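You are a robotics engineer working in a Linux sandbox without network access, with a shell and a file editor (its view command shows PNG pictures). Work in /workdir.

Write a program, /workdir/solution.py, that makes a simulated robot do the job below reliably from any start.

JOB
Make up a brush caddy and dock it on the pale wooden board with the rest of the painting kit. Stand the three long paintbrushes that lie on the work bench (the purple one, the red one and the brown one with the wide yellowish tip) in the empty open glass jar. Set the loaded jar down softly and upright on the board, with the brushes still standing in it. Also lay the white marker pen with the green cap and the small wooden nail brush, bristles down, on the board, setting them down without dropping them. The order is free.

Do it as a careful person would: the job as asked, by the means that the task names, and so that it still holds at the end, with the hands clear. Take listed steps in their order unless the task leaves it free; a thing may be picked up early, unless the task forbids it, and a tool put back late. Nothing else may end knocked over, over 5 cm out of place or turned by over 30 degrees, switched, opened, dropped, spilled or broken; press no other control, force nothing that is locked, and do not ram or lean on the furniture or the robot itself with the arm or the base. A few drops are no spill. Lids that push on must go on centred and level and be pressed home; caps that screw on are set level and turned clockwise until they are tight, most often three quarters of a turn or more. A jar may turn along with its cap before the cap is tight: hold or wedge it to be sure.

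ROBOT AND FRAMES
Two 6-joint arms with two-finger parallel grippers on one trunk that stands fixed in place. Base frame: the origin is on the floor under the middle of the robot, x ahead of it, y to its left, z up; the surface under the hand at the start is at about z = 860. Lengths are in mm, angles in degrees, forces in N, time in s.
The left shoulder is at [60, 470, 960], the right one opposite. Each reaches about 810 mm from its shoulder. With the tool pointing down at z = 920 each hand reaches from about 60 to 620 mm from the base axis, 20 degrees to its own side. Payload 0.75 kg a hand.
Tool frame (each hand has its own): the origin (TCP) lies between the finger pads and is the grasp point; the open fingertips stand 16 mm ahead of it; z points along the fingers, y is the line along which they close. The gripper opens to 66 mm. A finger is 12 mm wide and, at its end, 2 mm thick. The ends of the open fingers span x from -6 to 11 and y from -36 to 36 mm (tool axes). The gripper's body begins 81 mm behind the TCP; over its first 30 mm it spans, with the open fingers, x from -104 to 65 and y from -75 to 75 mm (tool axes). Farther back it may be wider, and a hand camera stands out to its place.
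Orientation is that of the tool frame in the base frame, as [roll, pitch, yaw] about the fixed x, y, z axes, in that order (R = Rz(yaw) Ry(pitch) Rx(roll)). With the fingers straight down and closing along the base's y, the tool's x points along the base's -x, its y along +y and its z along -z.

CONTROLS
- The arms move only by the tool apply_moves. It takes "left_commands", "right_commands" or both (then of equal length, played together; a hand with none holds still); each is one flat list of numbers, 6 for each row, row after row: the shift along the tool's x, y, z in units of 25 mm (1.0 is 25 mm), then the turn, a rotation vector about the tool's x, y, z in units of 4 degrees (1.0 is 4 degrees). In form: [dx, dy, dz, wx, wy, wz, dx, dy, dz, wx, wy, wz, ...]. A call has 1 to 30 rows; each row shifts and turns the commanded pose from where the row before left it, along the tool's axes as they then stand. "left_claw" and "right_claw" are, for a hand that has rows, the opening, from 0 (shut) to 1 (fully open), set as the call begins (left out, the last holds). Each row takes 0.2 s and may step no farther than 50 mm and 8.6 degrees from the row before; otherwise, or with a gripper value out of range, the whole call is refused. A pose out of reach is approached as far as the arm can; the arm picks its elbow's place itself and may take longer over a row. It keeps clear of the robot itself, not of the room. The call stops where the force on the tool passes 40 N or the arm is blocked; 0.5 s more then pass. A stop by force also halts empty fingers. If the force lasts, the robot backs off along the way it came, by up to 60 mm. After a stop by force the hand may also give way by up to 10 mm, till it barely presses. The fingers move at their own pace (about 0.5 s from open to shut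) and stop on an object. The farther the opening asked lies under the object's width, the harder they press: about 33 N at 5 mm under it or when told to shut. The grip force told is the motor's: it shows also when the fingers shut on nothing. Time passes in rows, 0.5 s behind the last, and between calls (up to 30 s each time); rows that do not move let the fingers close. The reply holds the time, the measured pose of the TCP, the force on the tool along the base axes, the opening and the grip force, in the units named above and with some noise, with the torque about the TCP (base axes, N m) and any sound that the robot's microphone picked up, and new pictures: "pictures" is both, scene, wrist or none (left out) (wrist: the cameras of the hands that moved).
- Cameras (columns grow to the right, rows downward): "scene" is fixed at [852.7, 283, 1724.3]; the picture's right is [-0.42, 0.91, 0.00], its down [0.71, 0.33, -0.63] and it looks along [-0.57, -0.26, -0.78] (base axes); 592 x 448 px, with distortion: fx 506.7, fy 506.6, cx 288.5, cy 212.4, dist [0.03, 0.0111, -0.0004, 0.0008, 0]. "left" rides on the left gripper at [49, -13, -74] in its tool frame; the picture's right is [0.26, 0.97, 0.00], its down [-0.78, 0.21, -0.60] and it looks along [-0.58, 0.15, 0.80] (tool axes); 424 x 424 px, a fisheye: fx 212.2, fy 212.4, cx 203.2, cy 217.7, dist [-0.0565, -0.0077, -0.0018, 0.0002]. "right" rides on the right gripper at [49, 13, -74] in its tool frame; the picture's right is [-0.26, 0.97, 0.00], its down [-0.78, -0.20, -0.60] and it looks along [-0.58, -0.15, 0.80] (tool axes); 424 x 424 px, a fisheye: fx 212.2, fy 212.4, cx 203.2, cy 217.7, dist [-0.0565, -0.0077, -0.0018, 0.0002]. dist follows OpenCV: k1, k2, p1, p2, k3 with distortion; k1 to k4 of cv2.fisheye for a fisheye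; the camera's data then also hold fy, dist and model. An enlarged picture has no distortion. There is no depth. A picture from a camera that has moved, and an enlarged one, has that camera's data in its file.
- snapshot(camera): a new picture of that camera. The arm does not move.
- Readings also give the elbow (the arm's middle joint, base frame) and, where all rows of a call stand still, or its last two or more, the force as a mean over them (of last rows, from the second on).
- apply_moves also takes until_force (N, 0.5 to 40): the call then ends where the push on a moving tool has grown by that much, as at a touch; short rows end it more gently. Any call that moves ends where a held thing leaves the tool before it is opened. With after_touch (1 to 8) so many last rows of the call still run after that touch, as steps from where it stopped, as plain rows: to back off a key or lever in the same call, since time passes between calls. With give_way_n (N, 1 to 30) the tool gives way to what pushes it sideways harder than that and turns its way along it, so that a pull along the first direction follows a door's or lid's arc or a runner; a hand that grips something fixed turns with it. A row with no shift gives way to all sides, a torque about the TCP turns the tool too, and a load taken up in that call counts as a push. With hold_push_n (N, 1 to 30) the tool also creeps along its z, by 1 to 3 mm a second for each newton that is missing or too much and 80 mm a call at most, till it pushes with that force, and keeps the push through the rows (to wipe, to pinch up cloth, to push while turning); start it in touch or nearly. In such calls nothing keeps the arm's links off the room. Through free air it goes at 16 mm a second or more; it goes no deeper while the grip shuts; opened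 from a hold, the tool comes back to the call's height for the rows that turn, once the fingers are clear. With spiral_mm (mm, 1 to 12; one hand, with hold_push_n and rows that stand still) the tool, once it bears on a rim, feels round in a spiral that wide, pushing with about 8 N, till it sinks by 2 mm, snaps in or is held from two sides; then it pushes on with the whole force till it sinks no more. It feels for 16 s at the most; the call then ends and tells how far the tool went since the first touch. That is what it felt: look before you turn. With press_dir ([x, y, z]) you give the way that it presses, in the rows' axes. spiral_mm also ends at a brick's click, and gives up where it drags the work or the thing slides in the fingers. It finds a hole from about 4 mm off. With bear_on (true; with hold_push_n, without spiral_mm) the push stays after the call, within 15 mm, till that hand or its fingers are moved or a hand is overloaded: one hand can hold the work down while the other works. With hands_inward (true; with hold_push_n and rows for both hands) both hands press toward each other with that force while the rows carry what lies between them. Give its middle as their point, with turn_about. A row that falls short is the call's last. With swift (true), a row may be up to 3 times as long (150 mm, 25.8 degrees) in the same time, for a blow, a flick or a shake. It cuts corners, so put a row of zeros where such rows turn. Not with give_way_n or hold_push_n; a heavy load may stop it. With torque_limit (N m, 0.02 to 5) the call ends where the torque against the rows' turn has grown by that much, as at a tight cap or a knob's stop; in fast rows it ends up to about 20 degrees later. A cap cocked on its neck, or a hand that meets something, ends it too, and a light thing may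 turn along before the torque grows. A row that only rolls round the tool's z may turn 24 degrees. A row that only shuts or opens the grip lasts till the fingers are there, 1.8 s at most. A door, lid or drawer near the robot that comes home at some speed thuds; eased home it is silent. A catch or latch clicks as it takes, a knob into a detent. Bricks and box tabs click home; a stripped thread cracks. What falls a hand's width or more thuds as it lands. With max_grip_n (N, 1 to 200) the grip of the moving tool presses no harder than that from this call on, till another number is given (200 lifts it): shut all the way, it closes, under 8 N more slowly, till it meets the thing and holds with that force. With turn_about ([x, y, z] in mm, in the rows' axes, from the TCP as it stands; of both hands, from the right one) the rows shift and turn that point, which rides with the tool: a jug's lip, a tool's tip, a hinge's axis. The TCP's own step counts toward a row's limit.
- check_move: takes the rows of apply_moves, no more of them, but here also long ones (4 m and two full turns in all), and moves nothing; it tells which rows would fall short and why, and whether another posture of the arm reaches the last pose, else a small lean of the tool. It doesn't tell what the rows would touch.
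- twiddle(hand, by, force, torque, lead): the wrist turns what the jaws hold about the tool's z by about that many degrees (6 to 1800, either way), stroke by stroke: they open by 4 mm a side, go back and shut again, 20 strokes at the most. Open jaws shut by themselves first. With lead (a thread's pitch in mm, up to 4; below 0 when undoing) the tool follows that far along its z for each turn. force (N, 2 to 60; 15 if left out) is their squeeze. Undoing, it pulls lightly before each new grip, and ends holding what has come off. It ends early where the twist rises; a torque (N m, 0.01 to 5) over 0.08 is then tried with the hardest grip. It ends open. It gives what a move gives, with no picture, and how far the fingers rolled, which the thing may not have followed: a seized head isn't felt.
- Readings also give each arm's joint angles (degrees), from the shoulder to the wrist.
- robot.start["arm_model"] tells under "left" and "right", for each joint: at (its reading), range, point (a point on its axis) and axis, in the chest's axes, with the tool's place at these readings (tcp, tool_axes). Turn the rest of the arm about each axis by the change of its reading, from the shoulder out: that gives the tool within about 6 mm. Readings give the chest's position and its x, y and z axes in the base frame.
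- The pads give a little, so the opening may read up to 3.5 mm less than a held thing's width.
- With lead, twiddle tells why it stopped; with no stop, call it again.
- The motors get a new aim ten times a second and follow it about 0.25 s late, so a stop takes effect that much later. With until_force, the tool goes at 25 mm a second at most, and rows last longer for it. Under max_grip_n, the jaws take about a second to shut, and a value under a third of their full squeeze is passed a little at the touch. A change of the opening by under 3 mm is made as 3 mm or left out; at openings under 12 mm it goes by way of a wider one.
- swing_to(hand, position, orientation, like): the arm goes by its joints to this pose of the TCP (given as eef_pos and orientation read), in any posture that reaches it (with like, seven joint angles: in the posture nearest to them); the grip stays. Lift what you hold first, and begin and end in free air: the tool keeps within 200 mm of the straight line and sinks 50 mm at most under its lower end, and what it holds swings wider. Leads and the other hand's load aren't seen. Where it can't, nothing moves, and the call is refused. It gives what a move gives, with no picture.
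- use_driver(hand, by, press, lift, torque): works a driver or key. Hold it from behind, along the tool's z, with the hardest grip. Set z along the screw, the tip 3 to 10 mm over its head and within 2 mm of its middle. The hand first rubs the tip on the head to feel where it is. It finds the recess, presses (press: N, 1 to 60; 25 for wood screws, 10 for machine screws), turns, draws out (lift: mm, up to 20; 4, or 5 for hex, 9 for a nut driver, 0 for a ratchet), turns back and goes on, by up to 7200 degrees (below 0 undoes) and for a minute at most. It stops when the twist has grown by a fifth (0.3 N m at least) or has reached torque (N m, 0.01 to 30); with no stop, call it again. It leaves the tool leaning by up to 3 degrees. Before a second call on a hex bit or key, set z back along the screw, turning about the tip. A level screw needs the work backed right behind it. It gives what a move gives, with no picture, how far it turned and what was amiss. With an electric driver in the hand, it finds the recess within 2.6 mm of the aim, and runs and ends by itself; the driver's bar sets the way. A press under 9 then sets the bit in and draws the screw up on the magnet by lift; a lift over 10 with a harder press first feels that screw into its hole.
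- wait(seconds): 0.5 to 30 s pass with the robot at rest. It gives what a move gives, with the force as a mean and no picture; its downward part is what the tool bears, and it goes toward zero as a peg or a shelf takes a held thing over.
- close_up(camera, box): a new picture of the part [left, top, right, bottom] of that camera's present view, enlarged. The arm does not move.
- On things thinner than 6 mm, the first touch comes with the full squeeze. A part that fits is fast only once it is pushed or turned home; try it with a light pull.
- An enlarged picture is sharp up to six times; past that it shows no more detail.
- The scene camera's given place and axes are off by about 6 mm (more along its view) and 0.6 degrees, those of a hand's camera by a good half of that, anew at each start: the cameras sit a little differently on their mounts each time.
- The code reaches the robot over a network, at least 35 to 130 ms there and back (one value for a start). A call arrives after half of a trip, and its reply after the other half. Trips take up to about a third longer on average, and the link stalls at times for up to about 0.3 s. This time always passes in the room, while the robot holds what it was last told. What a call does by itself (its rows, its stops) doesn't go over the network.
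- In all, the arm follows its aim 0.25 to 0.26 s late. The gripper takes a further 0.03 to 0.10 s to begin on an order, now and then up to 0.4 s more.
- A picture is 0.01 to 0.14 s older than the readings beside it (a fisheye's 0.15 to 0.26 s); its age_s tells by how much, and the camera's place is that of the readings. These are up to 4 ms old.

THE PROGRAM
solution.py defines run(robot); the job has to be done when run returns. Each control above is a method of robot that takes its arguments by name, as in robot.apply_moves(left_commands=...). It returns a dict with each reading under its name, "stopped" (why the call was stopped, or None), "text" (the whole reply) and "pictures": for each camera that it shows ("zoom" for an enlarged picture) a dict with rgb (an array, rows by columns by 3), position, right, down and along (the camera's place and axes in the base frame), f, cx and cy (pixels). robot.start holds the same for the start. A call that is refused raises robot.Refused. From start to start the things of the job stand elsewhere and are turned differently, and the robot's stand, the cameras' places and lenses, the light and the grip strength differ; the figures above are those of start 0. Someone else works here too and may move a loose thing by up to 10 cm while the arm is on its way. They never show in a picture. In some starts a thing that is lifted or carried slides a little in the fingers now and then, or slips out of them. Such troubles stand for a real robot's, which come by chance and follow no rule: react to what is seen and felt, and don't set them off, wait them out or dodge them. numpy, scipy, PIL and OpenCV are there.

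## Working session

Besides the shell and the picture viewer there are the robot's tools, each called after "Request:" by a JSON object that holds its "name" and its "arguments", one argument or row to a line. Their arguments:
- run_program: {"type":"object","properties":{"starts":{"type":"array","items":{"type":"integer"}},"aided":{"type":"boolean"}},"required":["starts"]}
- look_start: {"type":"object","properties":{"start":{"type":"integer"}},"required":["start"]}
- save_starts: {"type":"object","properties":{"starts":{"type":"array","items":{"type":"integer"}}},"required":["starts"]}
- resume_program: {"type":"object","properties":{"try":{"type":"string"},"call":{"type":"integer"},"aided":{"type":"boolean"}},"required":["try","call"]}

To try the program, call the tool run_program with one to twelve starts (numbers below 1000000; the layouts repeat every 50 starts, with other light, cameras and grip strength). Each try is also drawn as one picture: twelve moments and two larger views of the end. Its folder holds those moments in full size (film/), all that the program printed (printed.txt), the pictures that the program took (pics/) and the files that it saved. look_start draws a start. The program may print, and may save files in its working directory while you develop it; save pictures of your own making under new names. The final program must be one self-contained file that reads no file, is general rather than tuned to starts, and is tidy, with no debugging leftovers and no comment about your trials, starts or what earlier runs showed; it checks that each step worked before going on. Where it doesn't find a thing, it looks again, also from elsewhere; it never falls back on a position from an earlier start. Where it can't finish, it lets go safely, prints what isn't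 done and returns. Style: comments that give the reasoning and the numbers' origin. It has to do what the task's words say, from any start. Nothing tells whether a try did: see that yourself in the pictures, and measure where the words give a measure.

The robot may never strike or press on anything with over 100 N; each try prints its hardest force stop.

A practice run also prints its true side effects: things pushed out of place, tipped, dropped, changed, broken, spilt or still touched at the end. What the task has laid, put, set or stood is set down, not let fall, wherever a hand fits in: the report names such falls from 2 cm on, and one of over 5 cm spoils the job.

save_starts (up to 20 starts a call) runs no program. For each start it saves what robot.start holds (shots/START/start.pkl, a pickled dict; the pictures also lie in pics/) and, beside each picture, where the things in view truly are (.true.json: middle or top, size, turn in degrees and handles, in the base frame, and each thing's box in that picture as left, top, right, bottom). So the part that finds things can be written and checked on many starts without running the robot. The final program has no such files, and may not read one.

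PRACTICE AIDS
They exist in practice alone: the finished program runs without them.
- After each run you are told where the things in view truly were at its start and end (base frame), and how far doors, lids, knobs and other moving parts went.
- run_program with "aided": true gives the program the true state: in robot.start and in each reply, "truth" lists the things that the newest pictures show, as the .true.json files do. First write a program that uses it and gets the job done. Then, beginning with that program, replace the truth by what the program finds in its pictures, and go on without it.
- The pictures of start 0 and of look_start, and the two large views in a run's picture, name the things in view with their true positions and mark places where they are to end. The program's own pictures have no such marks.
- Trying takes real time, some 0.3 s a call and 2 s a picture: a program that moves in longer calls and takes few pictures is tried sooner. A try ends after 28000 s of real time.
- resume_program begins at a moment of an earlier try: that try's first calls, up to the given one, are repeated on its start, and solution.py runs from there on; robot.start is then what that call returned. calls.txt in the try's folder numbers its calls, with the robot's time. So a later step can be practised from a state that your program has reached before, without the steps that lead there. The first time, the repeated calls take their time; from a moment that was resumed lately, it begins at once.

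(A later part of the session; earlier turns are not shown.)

```bash
cd /workdir && cat dev/p0_head.py dev/p1_geom.py dev/p2_vision.py
```

```text
import copy
from collections import Counter
from itertools import product

import cv2
import numpy as np
from scipy.spatial import ConvexHull
from scipy.spatial.transform import Rotation

# ------------------------------------------------------------------ geometry

UP = np.array([0.0, 0.0, 1.0])


def turn(axis, degrees):
    return Rotation.from_rotvec(np.asarray(axis, float) * np.radians(degrees)).as_matrix()


def heading(degrees):
    return np.array([np.cos(np.radians(degrees)), np.sin(np.radians(degrees)), 0.0])


def bearing(v):
    return float(np.degrees(np.arctan2(v[1], v[0])))


def wrap(degrees, period=360.0):
    return (degrees + period / 2) % period - period / 2


def unit(v):
    return v / np.linalg.norm(v)


def at_height(p, z):
    return np.array([p[0], p[1], z], float)


def tool_axes(azimuth, tilt):
    """Fingers down with the tool's x along `azimuth`, then leant by `tilt` toward that side.

    A negative tilt leans the other way, which puts the hand camera underneath."""
    h, t = heading(azimuth), np.radians(tilt)
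    x, z = h * np.cos(t) + UP * np.sin(t), h * np.sin(t) - UP * np.cos(t)
    return np.column_stack([x, np.cross(z, x), z])


# Link lengths and joint ranges as robot.start["arm_model"] gives them.
SHOULDER = {"left": np.array([60.0, 470.0, 960.0]), "right": np.array([60.0, -470.0, 960.0])}
UPPER_ARM, FOREARM, WRIST_TO_TCP, ELBOW_OFFSET = 305.9, 300.0, 199.8, 11.3
JOINT_LOW = np.array([-175, -104, 2, -175, -105, -175.0])
JOINT_HIGH = np.array([175, 70, 178, 175, 126, 175.0])
STRAIGHT_WRIST = np.array([[0, 0, 1], [0, 1, 0], [-1, 0, 0.0]])


def joints_for(side, p, R):
    """Joint angles (elbow up, wrist bent downward) for a tool pose, or None out of reach."""
    w = p - WRIST_TO_TCP * R[:, 2] - SHOULDER[side]
    d = np.linalg.norm(w)
    if not 120 < d < UPPER_ARM + FOREARM:
        return None
    rise = np.degrees(np.arcsin(w[2] / d))
    upper = rise + np.degrees(np.arccos((UPPER_ARM**2 + d**2 - FOREARM**2) / (2 * UPPER_ARM * d)))
    fore = rise - np.degrees(np.arccos((FOREARM**2 + d**2 - UPPER_ARM**2) / (2 * FOREARM * d)))
    M = (turn(UP, bearing(w)) @ turn([0, 1, 0], -fore)).T @ R @ STRAIGHT_WRIST.T
    wrist = np.degrees([np.arctan2(M[1, 0], -M[2, 0]), np.arccos(np.clip(M[0, 0], -1, 1)),
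                        np.arctan2(M[0, 1], M[0, 2])])
    shoulder = 90 - upper - ELBOW_OFFSET
    return np.array([bearing(w), shoulder, 90 - shoulder - fore, *wrist])


def pose_at(side, q):
    """The tool's place and axes at the joint angles q."""
    waist = turn(UP, q[0])
    upper = waist @ turn([0, 1, 0], q[1] + ELBOW_OFFSET - 90)
    fore = waist @ turn([0, 1, 0], q[1] + q[2] - 90)
    R = fore @ turn([1, 0, 0], q[3]) @ turn([0, 1, 0], q[4]) @ turn([1, 0, 0], q[5]) @ STRAIGHT_WRIST
    return SHOULDER[side] + UPPER_ARM * upper[:, 0] + FOREARM * fore[:, 0] + WRIST_TO_TCP * R[:, 2], R


def reachable(side, p, R):
    """Joints for a pose that lies well inside every limit, else None.

    The wrist stays bent by 14 degrees or more: near straight, a small step of the
    tool takes a half turn of the forearm. The elbow stays 15 degrees short of stretched."""
    q = joints_for(side, p, R)
    if q is None or np.any(q < JOINT_LOW + 4) or np.any(q > JOINT_HIGH - 3) or q[4] < 14 or q[2] < 26:
        return None
    return q


FINGER_TIP = 16.0       # ahead of the TCP
FINGER_ENDS = [0, 1, 5, 6]      # the front two of each finger's five pieces


def block(x, y, z):
    return np.array([(a, b, c) for a in x for b in y for c in z], float)


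def finger_bodies(gap):
    """Both fingers in the tool frame, as convex pieces: they widen and thicken behind the tips."""
    # Along the tool's z: the place, half the width and the thickness.
    stations = [(FINGER_TIP, 3, 2), (4, 7, 6.5), (-10, 12, 12), (-35, 21, 20), (-52, 28, 24), (-72, 28, 24)]
    return [np.vstack([block((-w, w), (side * gap / 2, side * (gap / 2 + t)), [z]) for z, w, t in pair])
            for side in (-1, 1) for pair in zip(stations, stations[1:])]


def hand_bodies(gap):
    """The whole hand in the tool frame: fingers, their rail, the two cameras' mounts and the wrist."""
    return finger_bodies(gap) + [block((-24, 24), (-75, 75), (-100, -72)), block((-112, -24), (-25, 25), (-135, -83)),
                                 block((24, 65), (-24, 24), (-100, -70)), block((-40, 25), (-35, 35), (-200, -100))]


# -------------------------------------------------------------------- things

BENCH_Z = 860.0
BOARD_HEIGHT, JAR_HEIGHT = 18.0, 86.0
JAR_RADIUS, RIM_RADIUS, MOUTH_RADIUS = 33.5, 28.0, 23.0


def rod(*stations):
    """Outline from (distance along the thing, width) pairs."""
    s = np.array(stations, float)
    return np.vstack([s * [1, 0.5], s[::-1] * [1, -0.5]])


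def slab(length, width, corner):
    """Outline of a rectangle with rounded corners."""
    a = np.radians(np.concatenate([np.linspace(k, k + 90, 5) for k in (0, 90, 180, 270)]))
    signs = np.repeat([[1, 1], [-1, 1], [-1, -1], [1, -1]], 5, axis=0)
    return signs * [length / 2 - corner, width / 2 - corner] + corner * np.column_stack([np.cos(a), np.sin(a)])


def circle(radius):
    return slab(2 * radius, 2 * radius, radius)


# Shapes in mm, measured in rectified close-ups; +x runs to the bristles or to the cap.
# cue: the map it shows in. level: height of the outline that is matched, above its support.
# enough: the score that confirms it. hue: (R - G, B - G) of a handle, in logs, against the bench.
# grip: the point that the fingers take, `ahead` of the TCP; it is `width` thick, and they come `gap` apart.
HANDLE = dict(cue="thin", level=5, height=10, enough=0.6, ahead=11, width=9, gap=34)
THINGS = {
    "board": dict(cue="wood", level=BOARD_HEIGHT, height=BOARD_HEIGHT, enough=0.35, outline=slab(180, 130, 1)),
    "jar": dict(cue="glass", level=JAR_HEIGHT - 1, height=JAR_HEIGHT, enough=0.45, outline=circle(JAR_RADIUS),
                grip=(0, 0, 81), ahead=7, width=58, gap=66),
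    "nail brush": dict(cue="wood", level=32, height=34, enough=0.5, outline=slab(95, 36, 12),
                       grip=(0, 0, 25), ahead=7, width=36, gap=62),
    "marker": dict(cue="green", level=9, height=18, enough=0.45, outline=rod((-67.5, 18), (67.5, 18)),
                   grip=(2, 0, 9), ahead=7, width=18, gap=42),
    "purple brush": dict(HANDLE, grip=(20, 0, 5), hue=(0.22, 0.17), outline=rod(
        (-103, 3.5), (-45, 9), (-10, 10), (45, 9.5), (83, 14), (103, 16))),
    "red brush": dict(HANDLE, grip=(26, 0, 5), hue=(0.56, 0.1), outline=rod(
        (-97, 2.5), (-45, 7), (0, 9.5), (50, 9), (82, 13), (97, 14))),
    "brown brush": dict(HANDLE, grip=(18, 0, 5), hue=(0.22, -0.25), outline=rod(
        (-99.5, 3), (-35, 9.5), (30, 9.5), (66, 14), (90, 22), (99.5, 18))),
}
BRUSHES = ["purple brush", "red brush", "brown brush"]


class Sighting:
    """Where a thing was seen: `p` is the point of its support under its middle."""

    def __init__(self, name, p, yaw=0.0, score=0.0):
        self.name, self.p, self.yaw, self.score = name, np.asarray(p, float), float(yaw), float(score)

    def place(self, points):
        """Points of the thing's own frame in the base frame."""
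        points = np.atleast_2d(np.asarray(points, float))
        return self.p + points @ turn(UP, self.yaw)[:, :points.shape[1]].T

    def body(self, margin=0.0):
        """Corners of the prism that holds the thing, `margin` wider all round."""
        outline = THINGS[self.name]["outline"]
        foot = self.place(outline + margin * np.sign(outline))
        return np.vstack([foot, foot + UP * THINGS[self.name]["height"]])

    def contour(self):
        """Points whose hull is the thing as it shows against a plain ground."""
        if self.name == "jar":
            return np.vstack(jar_bodies(self.p))
        outline = THINGS[self.name]["outline"]
        if self.name == "marker":       # a cylinder
            a = np.radians(np.arange(0, 360, 30))
            return self.place([(x, 9 * np.cos(b), 9 + 9 * np.sin(b)) for x in outline[:2, 0] for b in a])
        # The nail brush's wood ends 16 mm above the bench, where its bristles begin.
        heights = (16, 32) if self.name == "nail brush" else (0, THINGS[self.name]["height"])
        return np.vstack([self.place(outline) + UP * height for height in heights])

    def ring(self, height, scale=1.0):
        """Points about 5 mm apart along the outline, `height` above the support."""
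        corners = THINGS[self.name]["outline"] * scale
        corners = np.vstack([corners, corners[:1]])
        run = np.append(0, np.cumsum(np.linalg.norm(np.diff(corners, axis=0), axis=1)))
        steps = np.arange(0, run[-1], 5)
        return self.place(np.column_stack([np.interp(steps, run, c) for c in corners.T])) + UP * height

    def surface(self):
        """Points on the thing's sides and top."""
        top = THINGS[self.name]["height"]
        return np.vstack([self.ring(z) for z in np.arange(top, 0, -15)] + [self.ring(top, s) for s in (0.3, 0.65)])

    def inset(self, points):
        """How far the outermost of the points lies inside this thing's rectangle, seen from above."""
        own = (np.atleast_2d(points) - self.p) @ turn(UP, self.yaw)
        return (THINGS[self.name]["outline"].max(0) - np.abs(own[:, :2])).min()


# -------------------------------------------------------------------- seeing

UNSURE = 0.35       # a point out of sight speaks neither for a thing nor against it


def ramp(values, low, high):
    return np.clip((values - low) / (high - low), 0, 1).astype(np.float32)


def disc(pixels):
    size = int(round(pixels)) | 1
    return cv2.getStructuringElement(cv2.MORPH_ELLIPSE, (size, size))


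def filled(shape, outlines):
    """Outlines (in pixels) drawn into a 0/1 image."""
    image = np.zeros(shape, np.uint8)
    for outline in outlines:
        cv2.fillPoly(image, [np.round(np.asarray(outline) * 16).astype(np.int32)], 1, shift=4)
    return image


def hull(points):
    return cv2.convexHull(np.asarray(points, np.float32))[:, 0]


class View:
    """A picture with its camera. `hidden` are convex bodies that block the view."""

    def __init__(self, picture, hidden=()):
        self.camera = picture
        self.position = np.asarray(picture["position"], float)
        self.axes = np.column_stack([picture[k] for k in ("right", "down", "along")])
        self.rgb = np.asarray(picture["rgb"], np.float32)
        shape = self.rgb.shape[:2]
        self.clear = 1 - filled(shape, [hull(self.project(body)) for body in hidden])
        if picture.get("model") == "fisheye":
            # The lens draws a circle as wide as the picture; the corners stay black.
            v, u = np.indices(shape)
            self.clear[np.hypot(u - shape[1] / 2, v - shape[0] / 2) > shape[0] / 2 - 5] = 0
        self.white = np.ones(3, np.float32)
        colours, seen = self.sample(self.grid(np.array([430, 0, BENCH_Z]), (220, 600), 5))
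        if seen.sum() > 20:
            # The pale blue bench is the brightest thing in blue; wood has two thirds of that.
            blue = colours[..., 2]
            self.white = np.median(colours[seen & (blue > 0.85 * np.percentile(blue[seen], 97))], axis=0)

    def without(self, bodies):
        """The same view with more bodies blocking it."""
        view = copy.copy(self)
        view.clear = self.clear & ~filled(self.clear.shape, [hull(self.project(body)) for body in bodies])
        return view

    def project(self, points):
        c = self.camera
        x, y, z = np.moveaxis((np.asarray(points, float) - self.position) @ self.axes, -1, 0)
        if c.get("model") == "fisheye":
            k, r = c["dist"], np.hypot(x, y) + 1e-9
            t = np.minimum(np.arctan2(r, z), 1.5)
            scale = t * (1 + k[0] * t**2 + k[1] * t**4 + k[2] * t**6 + k[3] * t**8) / r
            x, y = x * scale, y * scale
        else:
            x, y = x / np.maximum(z, 1), y / np.maximum(z, 1)
            if c.get("dist") is not None:
                k, r2 = c["dist"], np.minimum(x * x + y * y, 2)
                scale = 1 + k[0] * r2 + k[1] * r2**2 + k[4] * r2**3
                x, y = (x * scale + 2 * k[2] * x * y + k[3] * (r2 + 2 * x * x),
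                        y * scale + k[2] * (r2 + 2 * y * y) + 2 * k[3] * x * y)
        return np.stack([c["cx"] + c["f"] * x, c["cy"] + c.get("fy", c["f"]) * y], -1)

    @staticmethod
    def grid(centre, half, mm, axes=np.eye(3)):
        """Points of a plane about `centre`: columns along axes[:, 0], rows along axes[:, 1]."""
        nu, nv = (int(round(h / mm)) for h in half)
        v, u = np.mgrid[-nv:nv + 1, -nu:nu + 1] * float(mm)
        return centre + u[..., None] * axes[:, 0] + v[..., None] * axes[:, 1]

    def sample(self, points, mm=0.0):
        """Colours (1 is the bench's) at a grid of points, and which of the points are in sight."""
        at = np.clip(self.project(points), -5, 2000).astype(np.float32)
        rgb = self.rgb
        middle = points[points.shape[0] // 2, points.shape[1] // 2]
        pixels = mm * self.camera["f"] / np.linalg.norm(middle - self.position)
        if pixels > 1.5:                # a coarse grid would skip thin lines
            rgb = cv2.GaussianBlur(rgb, (0, 0), 0.35 * pixels)
        colours = cv2.remap(rgb, at[..., 0], at[..., 1], cv2.INTER_LINEAR, borderMode=cv2.BORDER_REPLICATE)
        seen = cv2.remap(self.clear, at[..., 0], at[..., 1], cv2.INTER_NEAREST) > 0
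        return (colours + 4) / self.white, seen

    def cast(self, points, through, normal=UP):
        """Where the camera's rays through the points meet a plane."""
        rays = np.asarray(points, float) - self.position
        return self.position + rays * ((through - self.position) @ normal / (rays @ normal))[..., None]


def surroundings(colours, pixels):
    """The colours with every dark feature narrower than `pixels` painted over."""
    smooth = cv2.GaussianBlur(colours, (0, 0), 0.8)
    return cv2.morphologyEx(smooth, cv2.MORPH_CLOSE, np.ones((int(pixels) | 1,) * 2, np.uint8))


def cue_map(cue, view, points, mm):
    """How much each point of a grid looks like a kind of thing: 0 to 1, UNSURE where it can't be told."""
    colours, seen = view.sample(points, mm)
    r, g, b = np.moveaxis(np.log(colours), -1, 0)
    if cue == "thin":       # brushes keep under 0.6 of the light in some channel, shadows over 0.85
        backdrop = surroundings(colours, 28 / mm)
        likeness, sure = ramp((colours / backdrop).min(-1), 0.85, 0.6), backdrop[..., 1] > 0.45
    elif cue == "green":
        likeness, sure = ramp(g - np.maximum(r, b), 0.06, 0.22), True
    elif cue == "wood":     # where the picture is overexposed, wood keeps only a fifth of its colour
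        gain = 1 + 4 * ramp(view.white.min(), 250, 258) * ramp(g, -0.1, -0.03)
        likeness = ramp((r - b) * gain, 0.12, 0.3) * ramp((g - b) * gain, 0.05, 0.15)
        # Dark wood may be a side in the shade or the floor beyond the bench.
        likeness, sure = likeness * (1 - (1 - UNSURE) * ramp(r, -0.45, -0.7)), True
    elif cue == "lines":    # the edges of glass refract into lines a millimetre wide
        grey = np.clip(128 + 70 * g, 0, 255).astype(np.uint8)
        fine = np.abs(grey / 70 - cv2.medianBlur(grey, int(4 / mm) | 1) / 70)
        likeness, sure = ramp(cv2.GaussianBlur(fine, (0, 0), 0.8 / mm), 0.02, 0.1), True
    else:                   # seen through the glass, the bench is a neutral grey, 0.5 to 0.75 as bright
        likeness = (ramp((colours / surroundings(colours, 100 / mm)).mean(-1), 0.92, 0.72)
                    * ramp(g, -1.3, -0.95) * ramp(colours.max(-1) / colours.min(-1), 1.4, 1.2))
        sure = True
    return np.where(seen & sure, likeness, UNSURE).astype(np.float32)


def edge_field(image, faint):
    """Edges as vectors at twice their angle, so that it doesn't matter which side is the brighter.

    Their length nears 1 where the slope per pixel is well over `faint`."""
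    down, right = np.gradient(cv2.GaussianBlur(image.astype(np.float32), (0, 0), 1), axis=(0, 1))
    slope = np.atleast_3d(right + 1j * down)
    field = (slope**2).sum(-1) / ((np.abs(slope)**2).sum(-1) + faint**2)
    return np.dstack([field.real, field.imag]).astype(np.float32)


def edge_map(view, points, mm):
    """The sharp edges on a grid of points; shadows and wood grain change by under 0.03 a mm."""
    colours, seen = view.sample(points, mm)
    return edge_field(np.log(colours + 0.05), 0.06 * mm) * seen[..., None]


def wood_edges(view, points, mm):
    """The sharp edges that have wood on one side at least."""
    wood = (cue_map("wood", view, points, mm) > 0.3).astype(np.uint8)
    return edge_map(view, points, mm) * cv2.dilate(wood, disc(5 / mm))[..., None]


def change_map(view, before, points):
    """How much a grid of points differs from an earlier view, the hand's soft shadows aside."""
    (now, seen), (then, seen_then) = view.sample(points), before.sample(points)
    change = cv2.GaussianBlur(np.log((now + 0.05) / (then + 0.05)), (0, 0), 1)
    # A shadow dims all colours alike, by a fifth at most.
    likeness = np.maximum(ramp(np.abs(change).max(-1), 0.18, 0.4), ramp(np.ptp(change, axis=-1), 0.1, 0.25))
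    # The dark hand and handles don't show against what was dark before.
    likeness = np.where(then[..., 1] < 0.45, np.maximum(likeness, UNSURE), likeness)
    return np.where(seen & seen_then, likeness, UNSURE).astype(np.float32)


class Sheet:
    """A sheet through `centre`, on which bodies are drawn as the camera sees them. It is level unless given axes."""

    def __init__(self, view, centre, size, mm, axes=np.eye(3)):
        self.view, self.centre, self.mm, self.half, self.axes = view, centre, mm, int(size / mm), axes

    def draw(self, *bodies, convex=True):
        outlines = [(self.view.cast(body, self.centre, self.axes[:, 2]) - self.centre) @ self.axes[:, :2] / self.mm + self.half
                    for body in bodies]
        return filled((2 * self.half + 1,) * 2, map(hull, outlines) if convex else outlines)

    def stencil(self, parts, body, beyond=None):
        """Weights that sum to 1 over the parts and to -1 over a 7 mm band round them, off the body."""
        band = cv2.dilate(np.max(parts, axis=0), disc(17 / self.mm)) & ~body
        gaps = [band] if beyond is None else [band, beyond]
        weights = sum(sign * m / max(m.sum(), 1) / len(masks)
                      for sign, masks in ((1.0, parts), (-1.0, gaps)) for m in masks)
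        return self.cropped(weights)

    def outline(self, body):
        """Weights for an edge map along a drawn body's outline."""
        field = edge_field(body, 0.25)
        return self.cropped(field / max(np.linalg.norm(field, axis=-1).sum(), 1))

    def cropped(self, weights):
        dv, du = np.abs(np.argwhere(weights)[:, :2] - self.half).max(0, initial=1)
        return weights[self.half - dv:self.half + dv + 1, self.half - du:self.half + du + 1].astype(np.float32)

    def scores(self, stencils, reach, cue_of):
        """The best score, and the stencil that gave it, for each shift within `reach` (x, y in mm)."""
        reach = np.round(np.broadcast_to(reach, 2) / self.mm).astype(int)
        half = reach + np.max([s.shape[1::-1] for s in stencils], axis=0) // 2
        cue = cue_of(View.grid(self.centre, half * self.mm, self.mm, self.axes))
        scores = []
        for weights in stencils:
            v, u = (np.array(cue.shape[:2]) - weights.shape[:2]) // 2 - reach[::-1]
            scores.append(cv2.matchTemplate(cue[v:cue.shape[0] - v, u:cue.shape[1] - u], weights, cv2.TM_CCORR))
        return np.max(scores, axis=0), np.argmax(scores, axis=0)

    def peak(self, scores):
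        """The index of the best score and the shift that it stands for."""
        v, u = np.unravel_index(scores.argmax(), scores.shape)
        return (v, u), self.axes[:, :2] @ [u - scores.shape[1] // 2, v - scores.shape[0] // 2] * self.mm


def jar_bodies(foot):
    """The jar's neck and its belly."""
    def rings(*layers):
        return np.vstack([Sighting("jar", foot + UP * z).place(circle(radius)) for radius, z in layers])

    return rings((RIM_RADIUS, JAR_HEIGHT - 1), (RIM_RADIUS, 66)), rings((RIM_RADIUS, 69), (33, 56), (33, 8), (29.5, 1))


def wood_on_wood(thing):
    """The nail brush has the board's colour; there only its outline shows."""
    return thing.name == "nail brush" and thing.p[2] > BENCH_Z


def stencil_of(sheet, thing):
    """The stencil of a thing of the job at a supposed place."""
    outline, level = THINGS[thing.name]["outline"], THINGS[thing.name]["level"]

    def layer(height, shape=outline):
        return thing.place(shape) + UP * height

    def piece(first, last):
        return sheet.draw(layer(level), convex=False) & sheet.draw(layer(level, rod((first, 30), (last, 30))))

    if thing.name in BRUSHES:   # weighted by length, not by area, or the slender end would hardly count
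        body = cv2.dilate(sheet.draw(layer(1), layer(5), layer(9), convex=False), disc(3 / sheet.mm))
        return sheet.stencil([piece(u, u + 35) for u in range(-105, 105, 35)], body)
    if thing.name == "marker":  # its green cap and its green plug
        parts = [piece(22, 68), piece(-68, -57)]
        return sheet.stencil(parts, parts[0] | parts[1])
    if thing.name == "jar":     # greyest at its foot
        body = sheet.draw(*jar_bodies(thing.p))
        return sheet.stencil([sheet.draw(layer(3, circle(30))), body], body)
    body = sheet.draw(thing.contour())
    if wood_on_wood(thing):
        return 1.5 * sheet.outline(body)    # its edges are faint: a true match gets two thirds
    return sheet.stencil([body & ~cv2.erode(body, disc(24 / sheet.mm))], body)


def scan(view, name, near, reach, yaws, mm, count=1, axes=np.eye(3)):
    """The best matches of a thing within `reach` (mm along the two level axes) of `near`, at the given yaws."""
    kind = THINGS[name]
    sheet = Sheet(view, near + UP * kind["level"], 1.25 * kind["outline"].max() + 1.5 * kind["level"] + 15, mm, axes)
    stencils = [stencil_of(sheet, Sighting(name, near, yaw)) for yaw in yaws]
    if wood_on_wood(Sighting(name, near)):
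        scores, which = sheet.scores(stencils, reach, lambda points: wood_edges(view, points, mm))
    else:
        scores, which = sheet.scores(stencils, reach, lambda points: cue_map(kind["cue"], view, points, mm))
    found = []
    for _ in range(count):
        at, shift = sheet.peak(scores)
        found.append(Sighting(name, near + shift, yaws[which[at]], scores[at]))
        # Rule out this match, and the same streak matched farther along itself.
        zone = rod((-150, 22), (150, 22)) if name in BRUSHES else circle(35)
        gone = (found[-1].place(zone) - near) @ axes[:, :2] / mm + np.array(scores.shape[::-1]) // 2
        scores[filled(scores.shape, [gone]) > 0] = -1
    return found


def fit_rim(view, jar, reach):
    """The jar fitted in a close-up, by the fine lines of its rim and outline."""
    sheet = Sheet(view, jar.p + UP * (JAR_HEIGHT - 1), 150, 0.7)
    body = sheet.draw(*jar_bodies(jar.p))
    outer, inner = (sheet.draw(jar.place(circle(r)) + UP * (JAR_HEIGHT - 1)) for r in (RIM_RADIUS, MOUTH_RADIUS))
    stencil = sheet.stencil([outer & ~inner, body & ~cv2.erode(body, disc(6 / sheet.mm))], body)
    scores, _ = sheet.scores([stencil], reach, lambda points: cue_map("lines", view, points, sheet.mm))
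    at, shift = sheet.peak(scores)
    return Sighting("jar", jar.p + shift, 0, scores[at])


def fit_tip(view, before, tip, axis, reach):
    """How far a hanging brush's tip appears from `tip`, at that height, and the score of the match."""
    sheet = Sheet(view, tip, 130, 0.7)
    stencils = []
    for swing in range(-15, 16, 5):
        along = turn(unit(view.position - tip), swing) @ axis
        axes = np.array([along, unit(np.cross(along, view.position - tip))])
        point, shaft, body, beyond = (sheet.draw(tip + rod(*stations) @ axes) for stations in (
            [(1, 1.5), (20, 2)], [(20, 2), (60, 4)], [(-2, 6), (60, 13), (85, 14)], [(-22, 3), (-3, 3)]))
        stencils.append(sheet.stencil([point, shaft], body, beyond))
    scores, _ = sheet.scores(stencils, reach, lambda points: change_map(view, before, points))
    at, shift = sheet.peak(scores)
    return shift, scores[at]


def fit_fingers(view, before, p, R, gap, reach):
    """How far the open fingers appear from where they are read, at their height, and the score."""
    sheet = Sheet(view, p + R[:, 2] * FINGER_TIP, 200, 0.7)
    pieces = [sheet.draw(p + body @ R.T) for body in finger_bodies(gap)]
    stencil = sheet.stencil([pieces[k] for k in FINGER_ENDS], np.max(pieces, axis=0))
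    scores, _ = sheet.scores([stencil], reach, lambda points: change_map(view, before, points))
    at, shift = sheet.peak(scores)
    return shift, scores[at]


def fit_jar(view, jar, ray, reach):
    """The jar fitted from the side by a hand camera, anywhere along `ray` and up to `reach` off it."""
    ahead = unit(at_height(jar.p - view.position, 0))
    sheet = Sheet(view, jar.p + UP * 40, 120, 0.8, np.column_stack([np.cross(UP, ahead), UP, ahead]))
    neck = jar.p + UP * 80
    stencils, poses = [], list(product(range(-26, 27, 2), (-4, 0, 4)))
    for along, roll in poses:       # the hand may be rolled by some degrees more than it reads
        bodies = (neck + ray * along + (body - neck) @ turn(ahead, roll).T for body in jar_bodies(jar.p))
        stencils.append(sheet.outline(sheet.draw(*bodies)))
    scores, which = sheet.scores(stencils, reach, lambda points: edge_map(view, points, sheet.mm))
    at, shift = sheet.peak(scores)
    return Sighting("jar", jar.p + ray * poses[which[at]][0] + shift, 0, scores[at])


def strip(view, brush):
    """Colours and cue on a strip along a brush, in 1 mm steps: 25 rows across it, 191 columns along."""
    points = view.grid(brush.p + UP * 5, (125, 30), 1, turn(UP, brush.yaw))
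    return view.sample(points)[0][18:-18, 30:-30], cue_map("thin", view, points, 1)[18:-18, 30:-30]


def refine(view, rough, reach=8, swing=4, mm=1.0):
    """A rough sighting fitted more closely. A brush is also tried end for end."""
    yaws = rough.yaw + np.linspace(-swing, swing, 2 * int(swing) + 1)
    if rough.name not in BRUSHES:
        fit = scan(view, rough.name, rough.p, reach, yaws, mm)[0]
        if wood_on_wood(fit):   # the marker's edges may pass for its sides, but the marker is not wood
            fit.score -= np.mean(cue_map("wood", view, fit.ring(32, 0.6)[:, None], mm) < 0.2)
        return fit
    fits = [scan(view, rough.name, rough.p, reach, yaws + flip, mm)[0] for flip in (0, 180)]
    for fit in fits:        # the head is the wider end; a pencil has no wider end
        cue = strip(view, fit)[1]
        fit.score += 0.4 * (cue[:, -30:].mean() - cue[:, :30].mean()) - hue_error(view, fit)
    return max(fits, key=lambda fit: fit.score)


def hue_error(view, brush):
    """How badly the colour of a streak's handle suits the brush that it is taken for."""
    colours, cue = (a[10:15, 40:130] for a in strip(view, brush))
    if np.sum(cue > 0.5) < 20:
        return 1.0
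    r, g, b = np.log(colours[cue > 0.5].mean(0))
    hue = np.array([r - g, b - g]) / max(-g, 0.3)       # per unit of darkness, so that blur doesn't matter
    errors = {name: np.linalg.norm(hue - THINGS[name]["hue"]) for name in BRUSHES}
    # Light and camera shift a hue by up to 0.2; the three handles lie 0.35 or more apart.
    return max(errors[brush.name] - 0.2, 0) + errors[brush.name] - min(errors.values())


# The part of the bench that the two arms cover: its middle and its half sizes.
WORK_MIDDLE, WORK_HALF = np.array([430.0, 0.0, BENCH_Z]), (260, 540)


def candidates(view, name):
    """The likeliest places of a thing anywhere on the bench, the best first."""
    if name in BRUSHES:         # a coarse match may lie far along the streak
        rough = scan(view, name, WORK_MIDDLE, WORK_HALF, np.arange(0, 360, 4), 2.5, count=6)
        fits = [refine(view, streak, reach=45, swing=3, mm=1.5) for streak in rough]
    else:
        yaws = {"jar": [0], "marker": np.arange(0, 360, 6)}.get(name, np.arange(0, 180, 8))
        rough = scan(view, name, WORK_MIDDLE, WORK_HALF, yaws, 2.5, count=3)
        fits = [refine(view, thing, swing=0 if name == "jar" else 6, mm=1.5) for thing in rough]
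    return sorted(fits, key=lambda fit: -fit.score)[:3]


def clutter(view):
    """Points that may lie inside something tall: columns that hide the bench all the way from its level up.

    Nearer than x = 300 the bench may end. The pigment jars, the tallest things, are 115 mm high."""
    feet = view.grid(np.array([550.0, 0.0, BENCH_Z]), (250, 650), 10)
    solid, points = True, []
    for height in range(0, 121, 10):
        colours, seen = view.sample(feet + UP * height, 4)
        solid = solid & seen & ((colours.min(-1) < 0.75) | (np.ptp(colours, axis=-1) > 0.15))
        if height in (40, 60, 80, 100, 120):
            points.append(feet[solid] + UP * height)
    return np.vstack(points)
```

```bash
cd /workdir && cat dev/p3_arm.py dev/p4_scene.py
```

```text
# ---------------------------------------------------------------------- arms

class Trouble(Exception):
    """A step did not work; whoever catches this looks again and retries."""


# Friction holds each joint this many degrees short of its command, on the side it
# comes from (half the gap between the two ways of reaching one pose).
JOINT_LAG = np.array([0.18, 1.0, 0.55, 0.2, 0.3, 0.2])
FULL_GAP = 66.0
# The elbow's friction reads as 26 N at the tool at this angle of the elbow, and as 40 N at half of it.
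STRETCHED = 60


class Arm:
    """One arm, moved to poses in the base frame with its joints' lag made up for."""

    def __init__(self, robot, side):
        self.robot, self.side = robot, side
        self.lag = np.zeros(6)          # command minus reading, joint by joint
        self.held = None                # the grasp, while a thing is in the fingers
        self.read(robot.start)

    def read(self, reply):
        self.reply = reply
        self.p = np.array(reply[self.side + "_eef_pos"], float)
        self.R = Rotation.from_euler("xyz", reply[self.side + "_orientation"], degrees=True).as_matrix()
        self.gap = reply[self.side + "_finger_gap"]
        self.q = joints_for(self.side, self.p, self.R)

    def send(self, rows, gap=None, look=None, **options):
        if gap is not None:
            options[self.side + "_claw"] = float(np.clip(gap / FULL_GAP, 0, 1))
        if look:
            options["pictures"] = look
        options[self.side + "_commands"] = [float(v) for row in rows for v in row]
        self.read(self.robot.apply_moves(**options))

    def route(self, start, p, R, step):
        """Joint angles along a straight line of the TCP; None if part of it is out of reach.

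        A wide turn follows the wrist's own joints, which keeps them off their limits."""
        p0, R0 = pose_at(self.side, start)
        end = joints_for(self.side, p, R)
        if end is None:
            return None
        swing = Rotation.from_matrix(R0.T @ R).as_rotvec()
        wide = np.linalg.norm(swing) > 0.4 or abs(end[3] + end[5] - start[3] - start[5]) > 90
        if wide:
            axes = [pose_at(self.side, start + (end - start) * t)[1] for t in np.linspace(0, 1, 9)]
            arc = 8 * max(Rotation.from_matrix(a.T @ b).magnitude() for a, b in zip(axes, axes[1:]))
        else:
            arc = np.linalg.norm(swing)
        # 6.5 of the 8.6 degrees that a row may turn: the rest is for the lag's share.
        count = int(max(1, np.ceil(np.linalg.norm(p - p0) / step), np.ceil(np.degrees(arc) / 6.5)))
        path = []
        for t in np.arange(1, count + 1) / count:
            Rt = (pose_at(self.side, start + (end - start) * t)[1] if wide
                  else R0 @ Rotation.from_rotvec(swing * t).as_matrix())
            q = joints_for(self.side, p0 + (p - p0) * t, Rt)
            if q is None or np.any(q < JOINT_LOW) or np.any(q > JOINT_HIGH):
                return None
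            path.append(q)
        return path

    def follow(self, path, gap=None, look=None, **options):
        """Run through joint angles, each commanded beyond its aim by the joint's lag."""
        start, before, lag = self.q, self.q, self.lag
        p0, R0 = pose_at(self.side, self.q + lag)
        rows = []
        for q in path:
            # A joint that is to move by 0.1 degree or more needs its whole lag ahead of it.
            weight = np.minimum(np.abs(q - before) / 0.1, 1)
            lag = lag * (1 - weight) + JOINT_LAG * np.sign(q - before) * weight
            p1, R1 = pose_at(self.side, q + lag)
            swing = np.degrees(Rotation.from_matrix(R0.T @ R1).as_rotvec())
            parts = int(np.ceil(max(np.linalg.norm(p1 - p0) / 49, np.linalg.norm(swing) / 8.5, 1e-3)))
            for _ in range(parts):
                rows.append(np.concatenate([R0.T @ (p1 - p0) / parts / 25, swing / parts / 4]))
                R0 = R0 @ Rotation.from_rotvec(np.radians(swing) / parts).as_matrix()
            p0, before = p1, q
        if look:
            rows.append(np.zeros(6))    # a hand camera's picture is up to 0.26 s old
        for first in range(0, len(rows), 30):
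            self.send(rows[first:first + 30], gap, look if first + 30 >= len(rows) else None, **options)
            if self.reply["stopped"]:
                self.lag = np.zeros(6)  # a stop takes the command back to where the tool got
                return False
        # A joint that has just travelled sits at the edge of its friction band.
        travelled = np.abs(self.q - start) > 1.5
        self.lag = np.where(travelled, lag, np.clip(path[-1] + lag - self.q, -JOINT_LAG, JOINT_LAG))
        return True

    def path_to(self, p, R, step):
        path = self.route(self.q, np.asarray(p, float), R, step)
        if path is None:
            raise Trouble("the %s hand cannot get to %s" % (self.side, np.round(p)))
        return path

    def go(self, p, R=None, step=35, within=None, **options):
        """Move straight to a pose; with `within`, correct till the reading is that near (mm).

        A stop by force means contact, unless the arm is so stretched that friction may have caused it."""
        R = self.R if R is None else R
        for _ in range(4):
            if self.follow(self.path_to(p, R, step), **options):
                if within is None or np.linalg.norm(self.p - p) < within:
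                    break
            elif self.q[2] > STRETCHED or self.held and not self.holds():
                break
        if self.reply["stopped"]:
            raise Trouble("the %s hand was stopped: %s" % (self.side, self.reply["stopped"]))

    def touch_down(self, lowest):
        """Sink till the tool bears on something; False if it finds nothing above the height `lowest`.

        Friction would trip a stop on force, but a held push discounts it. At 3 N the tool
        creeps by about 7 mm a second, so a call that gains under 2 mm has met the ground."""
        while self.p[2] > lowest:
            height = self.p[2]
            self.send([np.zeros(6)] * 9, hold_push_n=3, press_dir=[float(v) for v in -UP @ self.R])
            if self.reply["stopped"] or self.p[2] > height - 2:
                return True
        return False

    def grip(self, gap, rows=4, **options):
        self.send([np.zeros(6)] * rows, gap, **options)

    def holds(self):
        """Whether the thing that was gripped still keeps the fingers apart."""
        return self.held is not None and self.gap > 0.5 * THINGS[self.held.name]["width"]

    def bodies(self):
        """The hand and its load in the tool frame."""
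        return hand_bodies(self.gap) + ([self.held.load()] if self.held else [])

    def silhouette(self):
        """Bodies in the base frame that cover the whole arm, with 10 mm for its errors."""
        cube = block((-1, 1), (-1, 1), (-1, 1))
        hand = [self.p + (body[:, None] + 10 * cube).reshape(-1, 3) @ self.R.T for body in self.bodies()]
        joints = [SHOULDER[self.side], np.array(self.reply[self.side + "_elbow"]), self.p - WRIST_TO_TCP * self.R[:, 2]]
        return hand + [np.vstack([a + 45 * cube, b + 45 * cube]) for a, b in zip(joints, joints[1:])]

    def view(self):
        """What the hand camera showed at the end of the last move."""
        fingers = [self.p + body @ self.R.T for body in finger_bodies(self.gap)]
        return View(self.reply["pictures"][self.side], fingers)


# --------------------------------------------------------------------- scene

class Scene:
    """What is known of the bench, kept up to date with the fixed camera."""

    def __init__(self, robot, arms):
        self.robot, self.arms = robot, arms
        self.aim = np.eye(3)            # turns the camera's given axes into its true ones
        self.seen = {}                  # name: its last sighting
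        self.standing = {}              # brush in the jar: the way that it leans
        self.overview = View(robot.start["pictures"]["scene"])
        self.untouched = None           # the bench as the first survey showed it
        self.clutter = np.empty((0, 3))

    def view(self, picture):
        return View(dict(picture, **{axis: self.aim @ picture[axis] for axis in ("right", "down", "along")}))

    def snapshot(self):
        return self.unblocked(self.view(self.robot.snapshot(camera="scene")["pictures"]["scene"]))

    def close_up(self, p, radius):
        """An enlarged picture of all that lies within `radius` of a point."""
        size = np.array(self.overview.clear.shape[::-1])
        half = radius * self.overview.camera["f"] / np.linalg.norm(p - self.overview.position) * size / size[1]
        middle = np.clip(self.overview.project(p), half, size - half)
        box = [int(v) for v in (*(middle - half), *(middle + half))]
        return self.view(self.robot.close_up(camera="scene", box=box)["pictures"]["zoom"])

    def jar_close_up(self, jar):
        return self.close_up(jar.p + UP * JAR_HEIGHT, 105)

    def unblocked(self, view):
        return view.without([body for arm in self.arms.values() for body in arm.silhouette()])

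    def apart_from(self, view, name):
        """The view less the known things that could hide `name` or pass for it."""
        hiding = []
        if name != "nail brush":        # that one stands taller than all that lies about it
            hiding += [thing.body(3) for thing in self.seen.values() if thing.name not in (name, "board", "jar")]
        if name != "jar" and "jar" in self.seen:
            hiding += [*jar_bodies(self.seen["jar"].p), *self.fans()]
        if name in BRUSHES and "board" in self.seen:    # a shaded side of the board is a brown streak
            corners = self.seen["board"].place([(90, 65), (-90, 65), (-90, -65), (90, -65)])
            post = block((-3, 3), (-3, 3), (0, BOARD_HEIGHT))
            hiding += [np.vstack([a + post, b + post]) for a, b in zip(corners, np.roll(corners, 1, axis=0))]
        return view.without(hiding)

    def fans(self):
        """Where each standing brush may be. Its tip is at the wall and it rests on the far rim,
        which leans it by 20 to 31 degrees; the next ones may push it round along the rim."""
        rim = self.seen["jar"].p + UP * JAR_HEIGHT
        return [np.array([rim + heading(azimuth + swing) * (17 + s * np.sin(lean)) + UP * s * np.cos(lean)
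                          for swing in range(-45, 46, 15) for lean in np.radians([20, 31]) for s in range(0, 116, 15)])
                for azimuth in self.standing.values()]

    def obstacles(self, *apart):
        """Points on all known things but those named."""
        things = [thing.surface() for thing in self.seen.values() if thing.name not in apart]
        fans = self.fans() if "jar" in self.seen and "standing" not in apart else []
        return np.vstack([np.empty((0, 3)), *things, *fans])

    def on_board(self, name, overhang=np.inf):
        """Whether a thing rests on the board, with no more than `overhang` over its edge."""
        thing, board = self.seen.get(name), self.seen.get("board")
        return bool(thing and board and thing.p[2] > BENCH_Z and board.inset(thing.ring(0)) > -overhang)

    def change(self, view, before, thing):
        """The share of a thing's outline that is in sight and looks different from an earlier view."""
        ring = thing.ring(THINGS[thing.name]["level"], 0.95)[:, None]
        return np.mean(change_map(self.apart_from(view, thing.name), before, ring) > 0.7)

    def changed(self, view, thing):
        return self.change(view, self.overview, thing) > 0.08

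    def hidden(self, view, thing):
        """Whether so much of a thing is out of sight that it can't be expected to be recognised."""
        return self.apart_from(view, thing.name).sample(thing.ring(THINGS[thing.name]["level"])[:, None])[1].mean() < 0.75

    def has_fallen(self, view, brush):
        """Whether a streak is a brush that has left the jar: it is new, and it doesn't start in the jar's mouth."""
        if "jar" in self.seen:
            mouth = self.seen["jar"].p + UP * JAR_HEIGHT
            line = view.cast(brush.place([(x, 0, 5) for x in range(-160, 161, 5)]), mouth)
            if np.linalg.norm(line - mouth, axis=1).min() < MOUTH_RADIUS:
                return False
        return brush.score > 0.55 and self.change(view, self.untouched, brush) > 0.25

    def board_moved(self):
        """Whether what the arm leaves in sight of the board fits clearly better somewhere else.

        With half of it hidden, a shift by 50 mm still makes a difference of 0.15 or more."""
        board, view = self.seen["board"], self.apart_from(self.snapshot(), "board")
        here, anywhere = (scan(view, "board", board.p, reach, [board.yaw], 2)[0].score for reach in (6, 110))
        return anywhere > here + 0.12

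    def places_for(self, view, name):
        """Rough sightings of a thing, on the bench or on the board."""
        view = self.apart_from(view, name)
        if name != "nail brush" or "board" not in self.seen:
            return candidates(view, name)
        board = self.seen["board"]
        on_board = scan(view, name, board.p + UP * BOARD_HEIGHT, 90, np.arange(0, 180, 4), 1.5, count=3)
        return candidates(view.without([board.body(3)]), name) + [fit for fit in on_board if self.changed(view, fit)]

    def inspect(self, rough):
        """A rough sighting checked and fitted in a close-up."""
        name, kind = rough.name, THINGS[rough.name]
        if name != "board" and "board" in self.seen:
            # A thing on the board appears where one on the bench would lie 13 mm farther off.
            raised = self.overview.cast(rough.p + UP * kind["level"], UP * (BENCH_Z + BOARD_HEIGHT + kind["level"]))
            if self.seen["board"].inset(raised) > 0:
                rough = Sighting(name, raised - UP * kind["level"], rough.yaw)
        if name == "jar":
            return fit_rim(self.unblocked(self.jar_close_up(rough)), rough, 28)
        view = self.unblocked(self.close_up(rough.p, kind["outline"].max() + 45))
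        return refine(self.apart_from(view, name), rough, reach=20, swing=8)

    def confirm(self, roughs, allowance=0.0):
        """Keep the first of the rough sightings that a close-up bears out."""
        for rough in roughs:
            fit = self.inspect(rough)
            if fit.score > THINGS[fit.name]["enough"] - allowance:
                self.seen[fit.name] = fit
                return True
        return False

    def survey(self):
        """Look at the whole bench, and find anew each thing whose place looks different.

        Things that can hide others come first, and the brushes that should be standing last."""
        view = self.snapshot()
        carried = [arm.held.name for arm in self.arms.values() if arm.held]
        for name in sorted(THINGS, key=lambda name: name in self.standing):
            last = self.seen.get(name)
            if name in carried or last and (not self.changed(view, last) or self.confirm([last], 0.08)):
                continue
            roughs = self.places_for(view, name)
            if name in self.standing:   # it is looked for only in case it has fallen out
                roughs = [rough for rough in roughs if self.has_fallen(view, rough)]
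            # Off the board the nail brush is plain to see; if it shows nowhere else, it is still there.
            if not self.confirm(roughs) and last and not self.hidden(view, last) and not wood_on_wood(last):
                del self.seen[name]
        self.overview, self.untouched = view, self.untouched or view
        self.clutter = clutter(self.apart_from(view, None).without([t.body(8) for t in self.seen.values()]))

    def bare_spots(self, around):
        """Points of the bench, up to 270 mm from a point, with nothing but bench for 25 mm all round."""
        points = View.grid(at_height(around, BENCH_Z), (270, 270), 5)
        colours, seen = self.snapshot().sample(points, 5)
        bare = seen & (colours.min(-1) > 0.7) & (np.ptp(colours, axis=-1) < 0.12)
        return points[::6, ::6][cv2.erode(bare.astype(np.uint8), disc(11))[::6, ::6] > 0]
```

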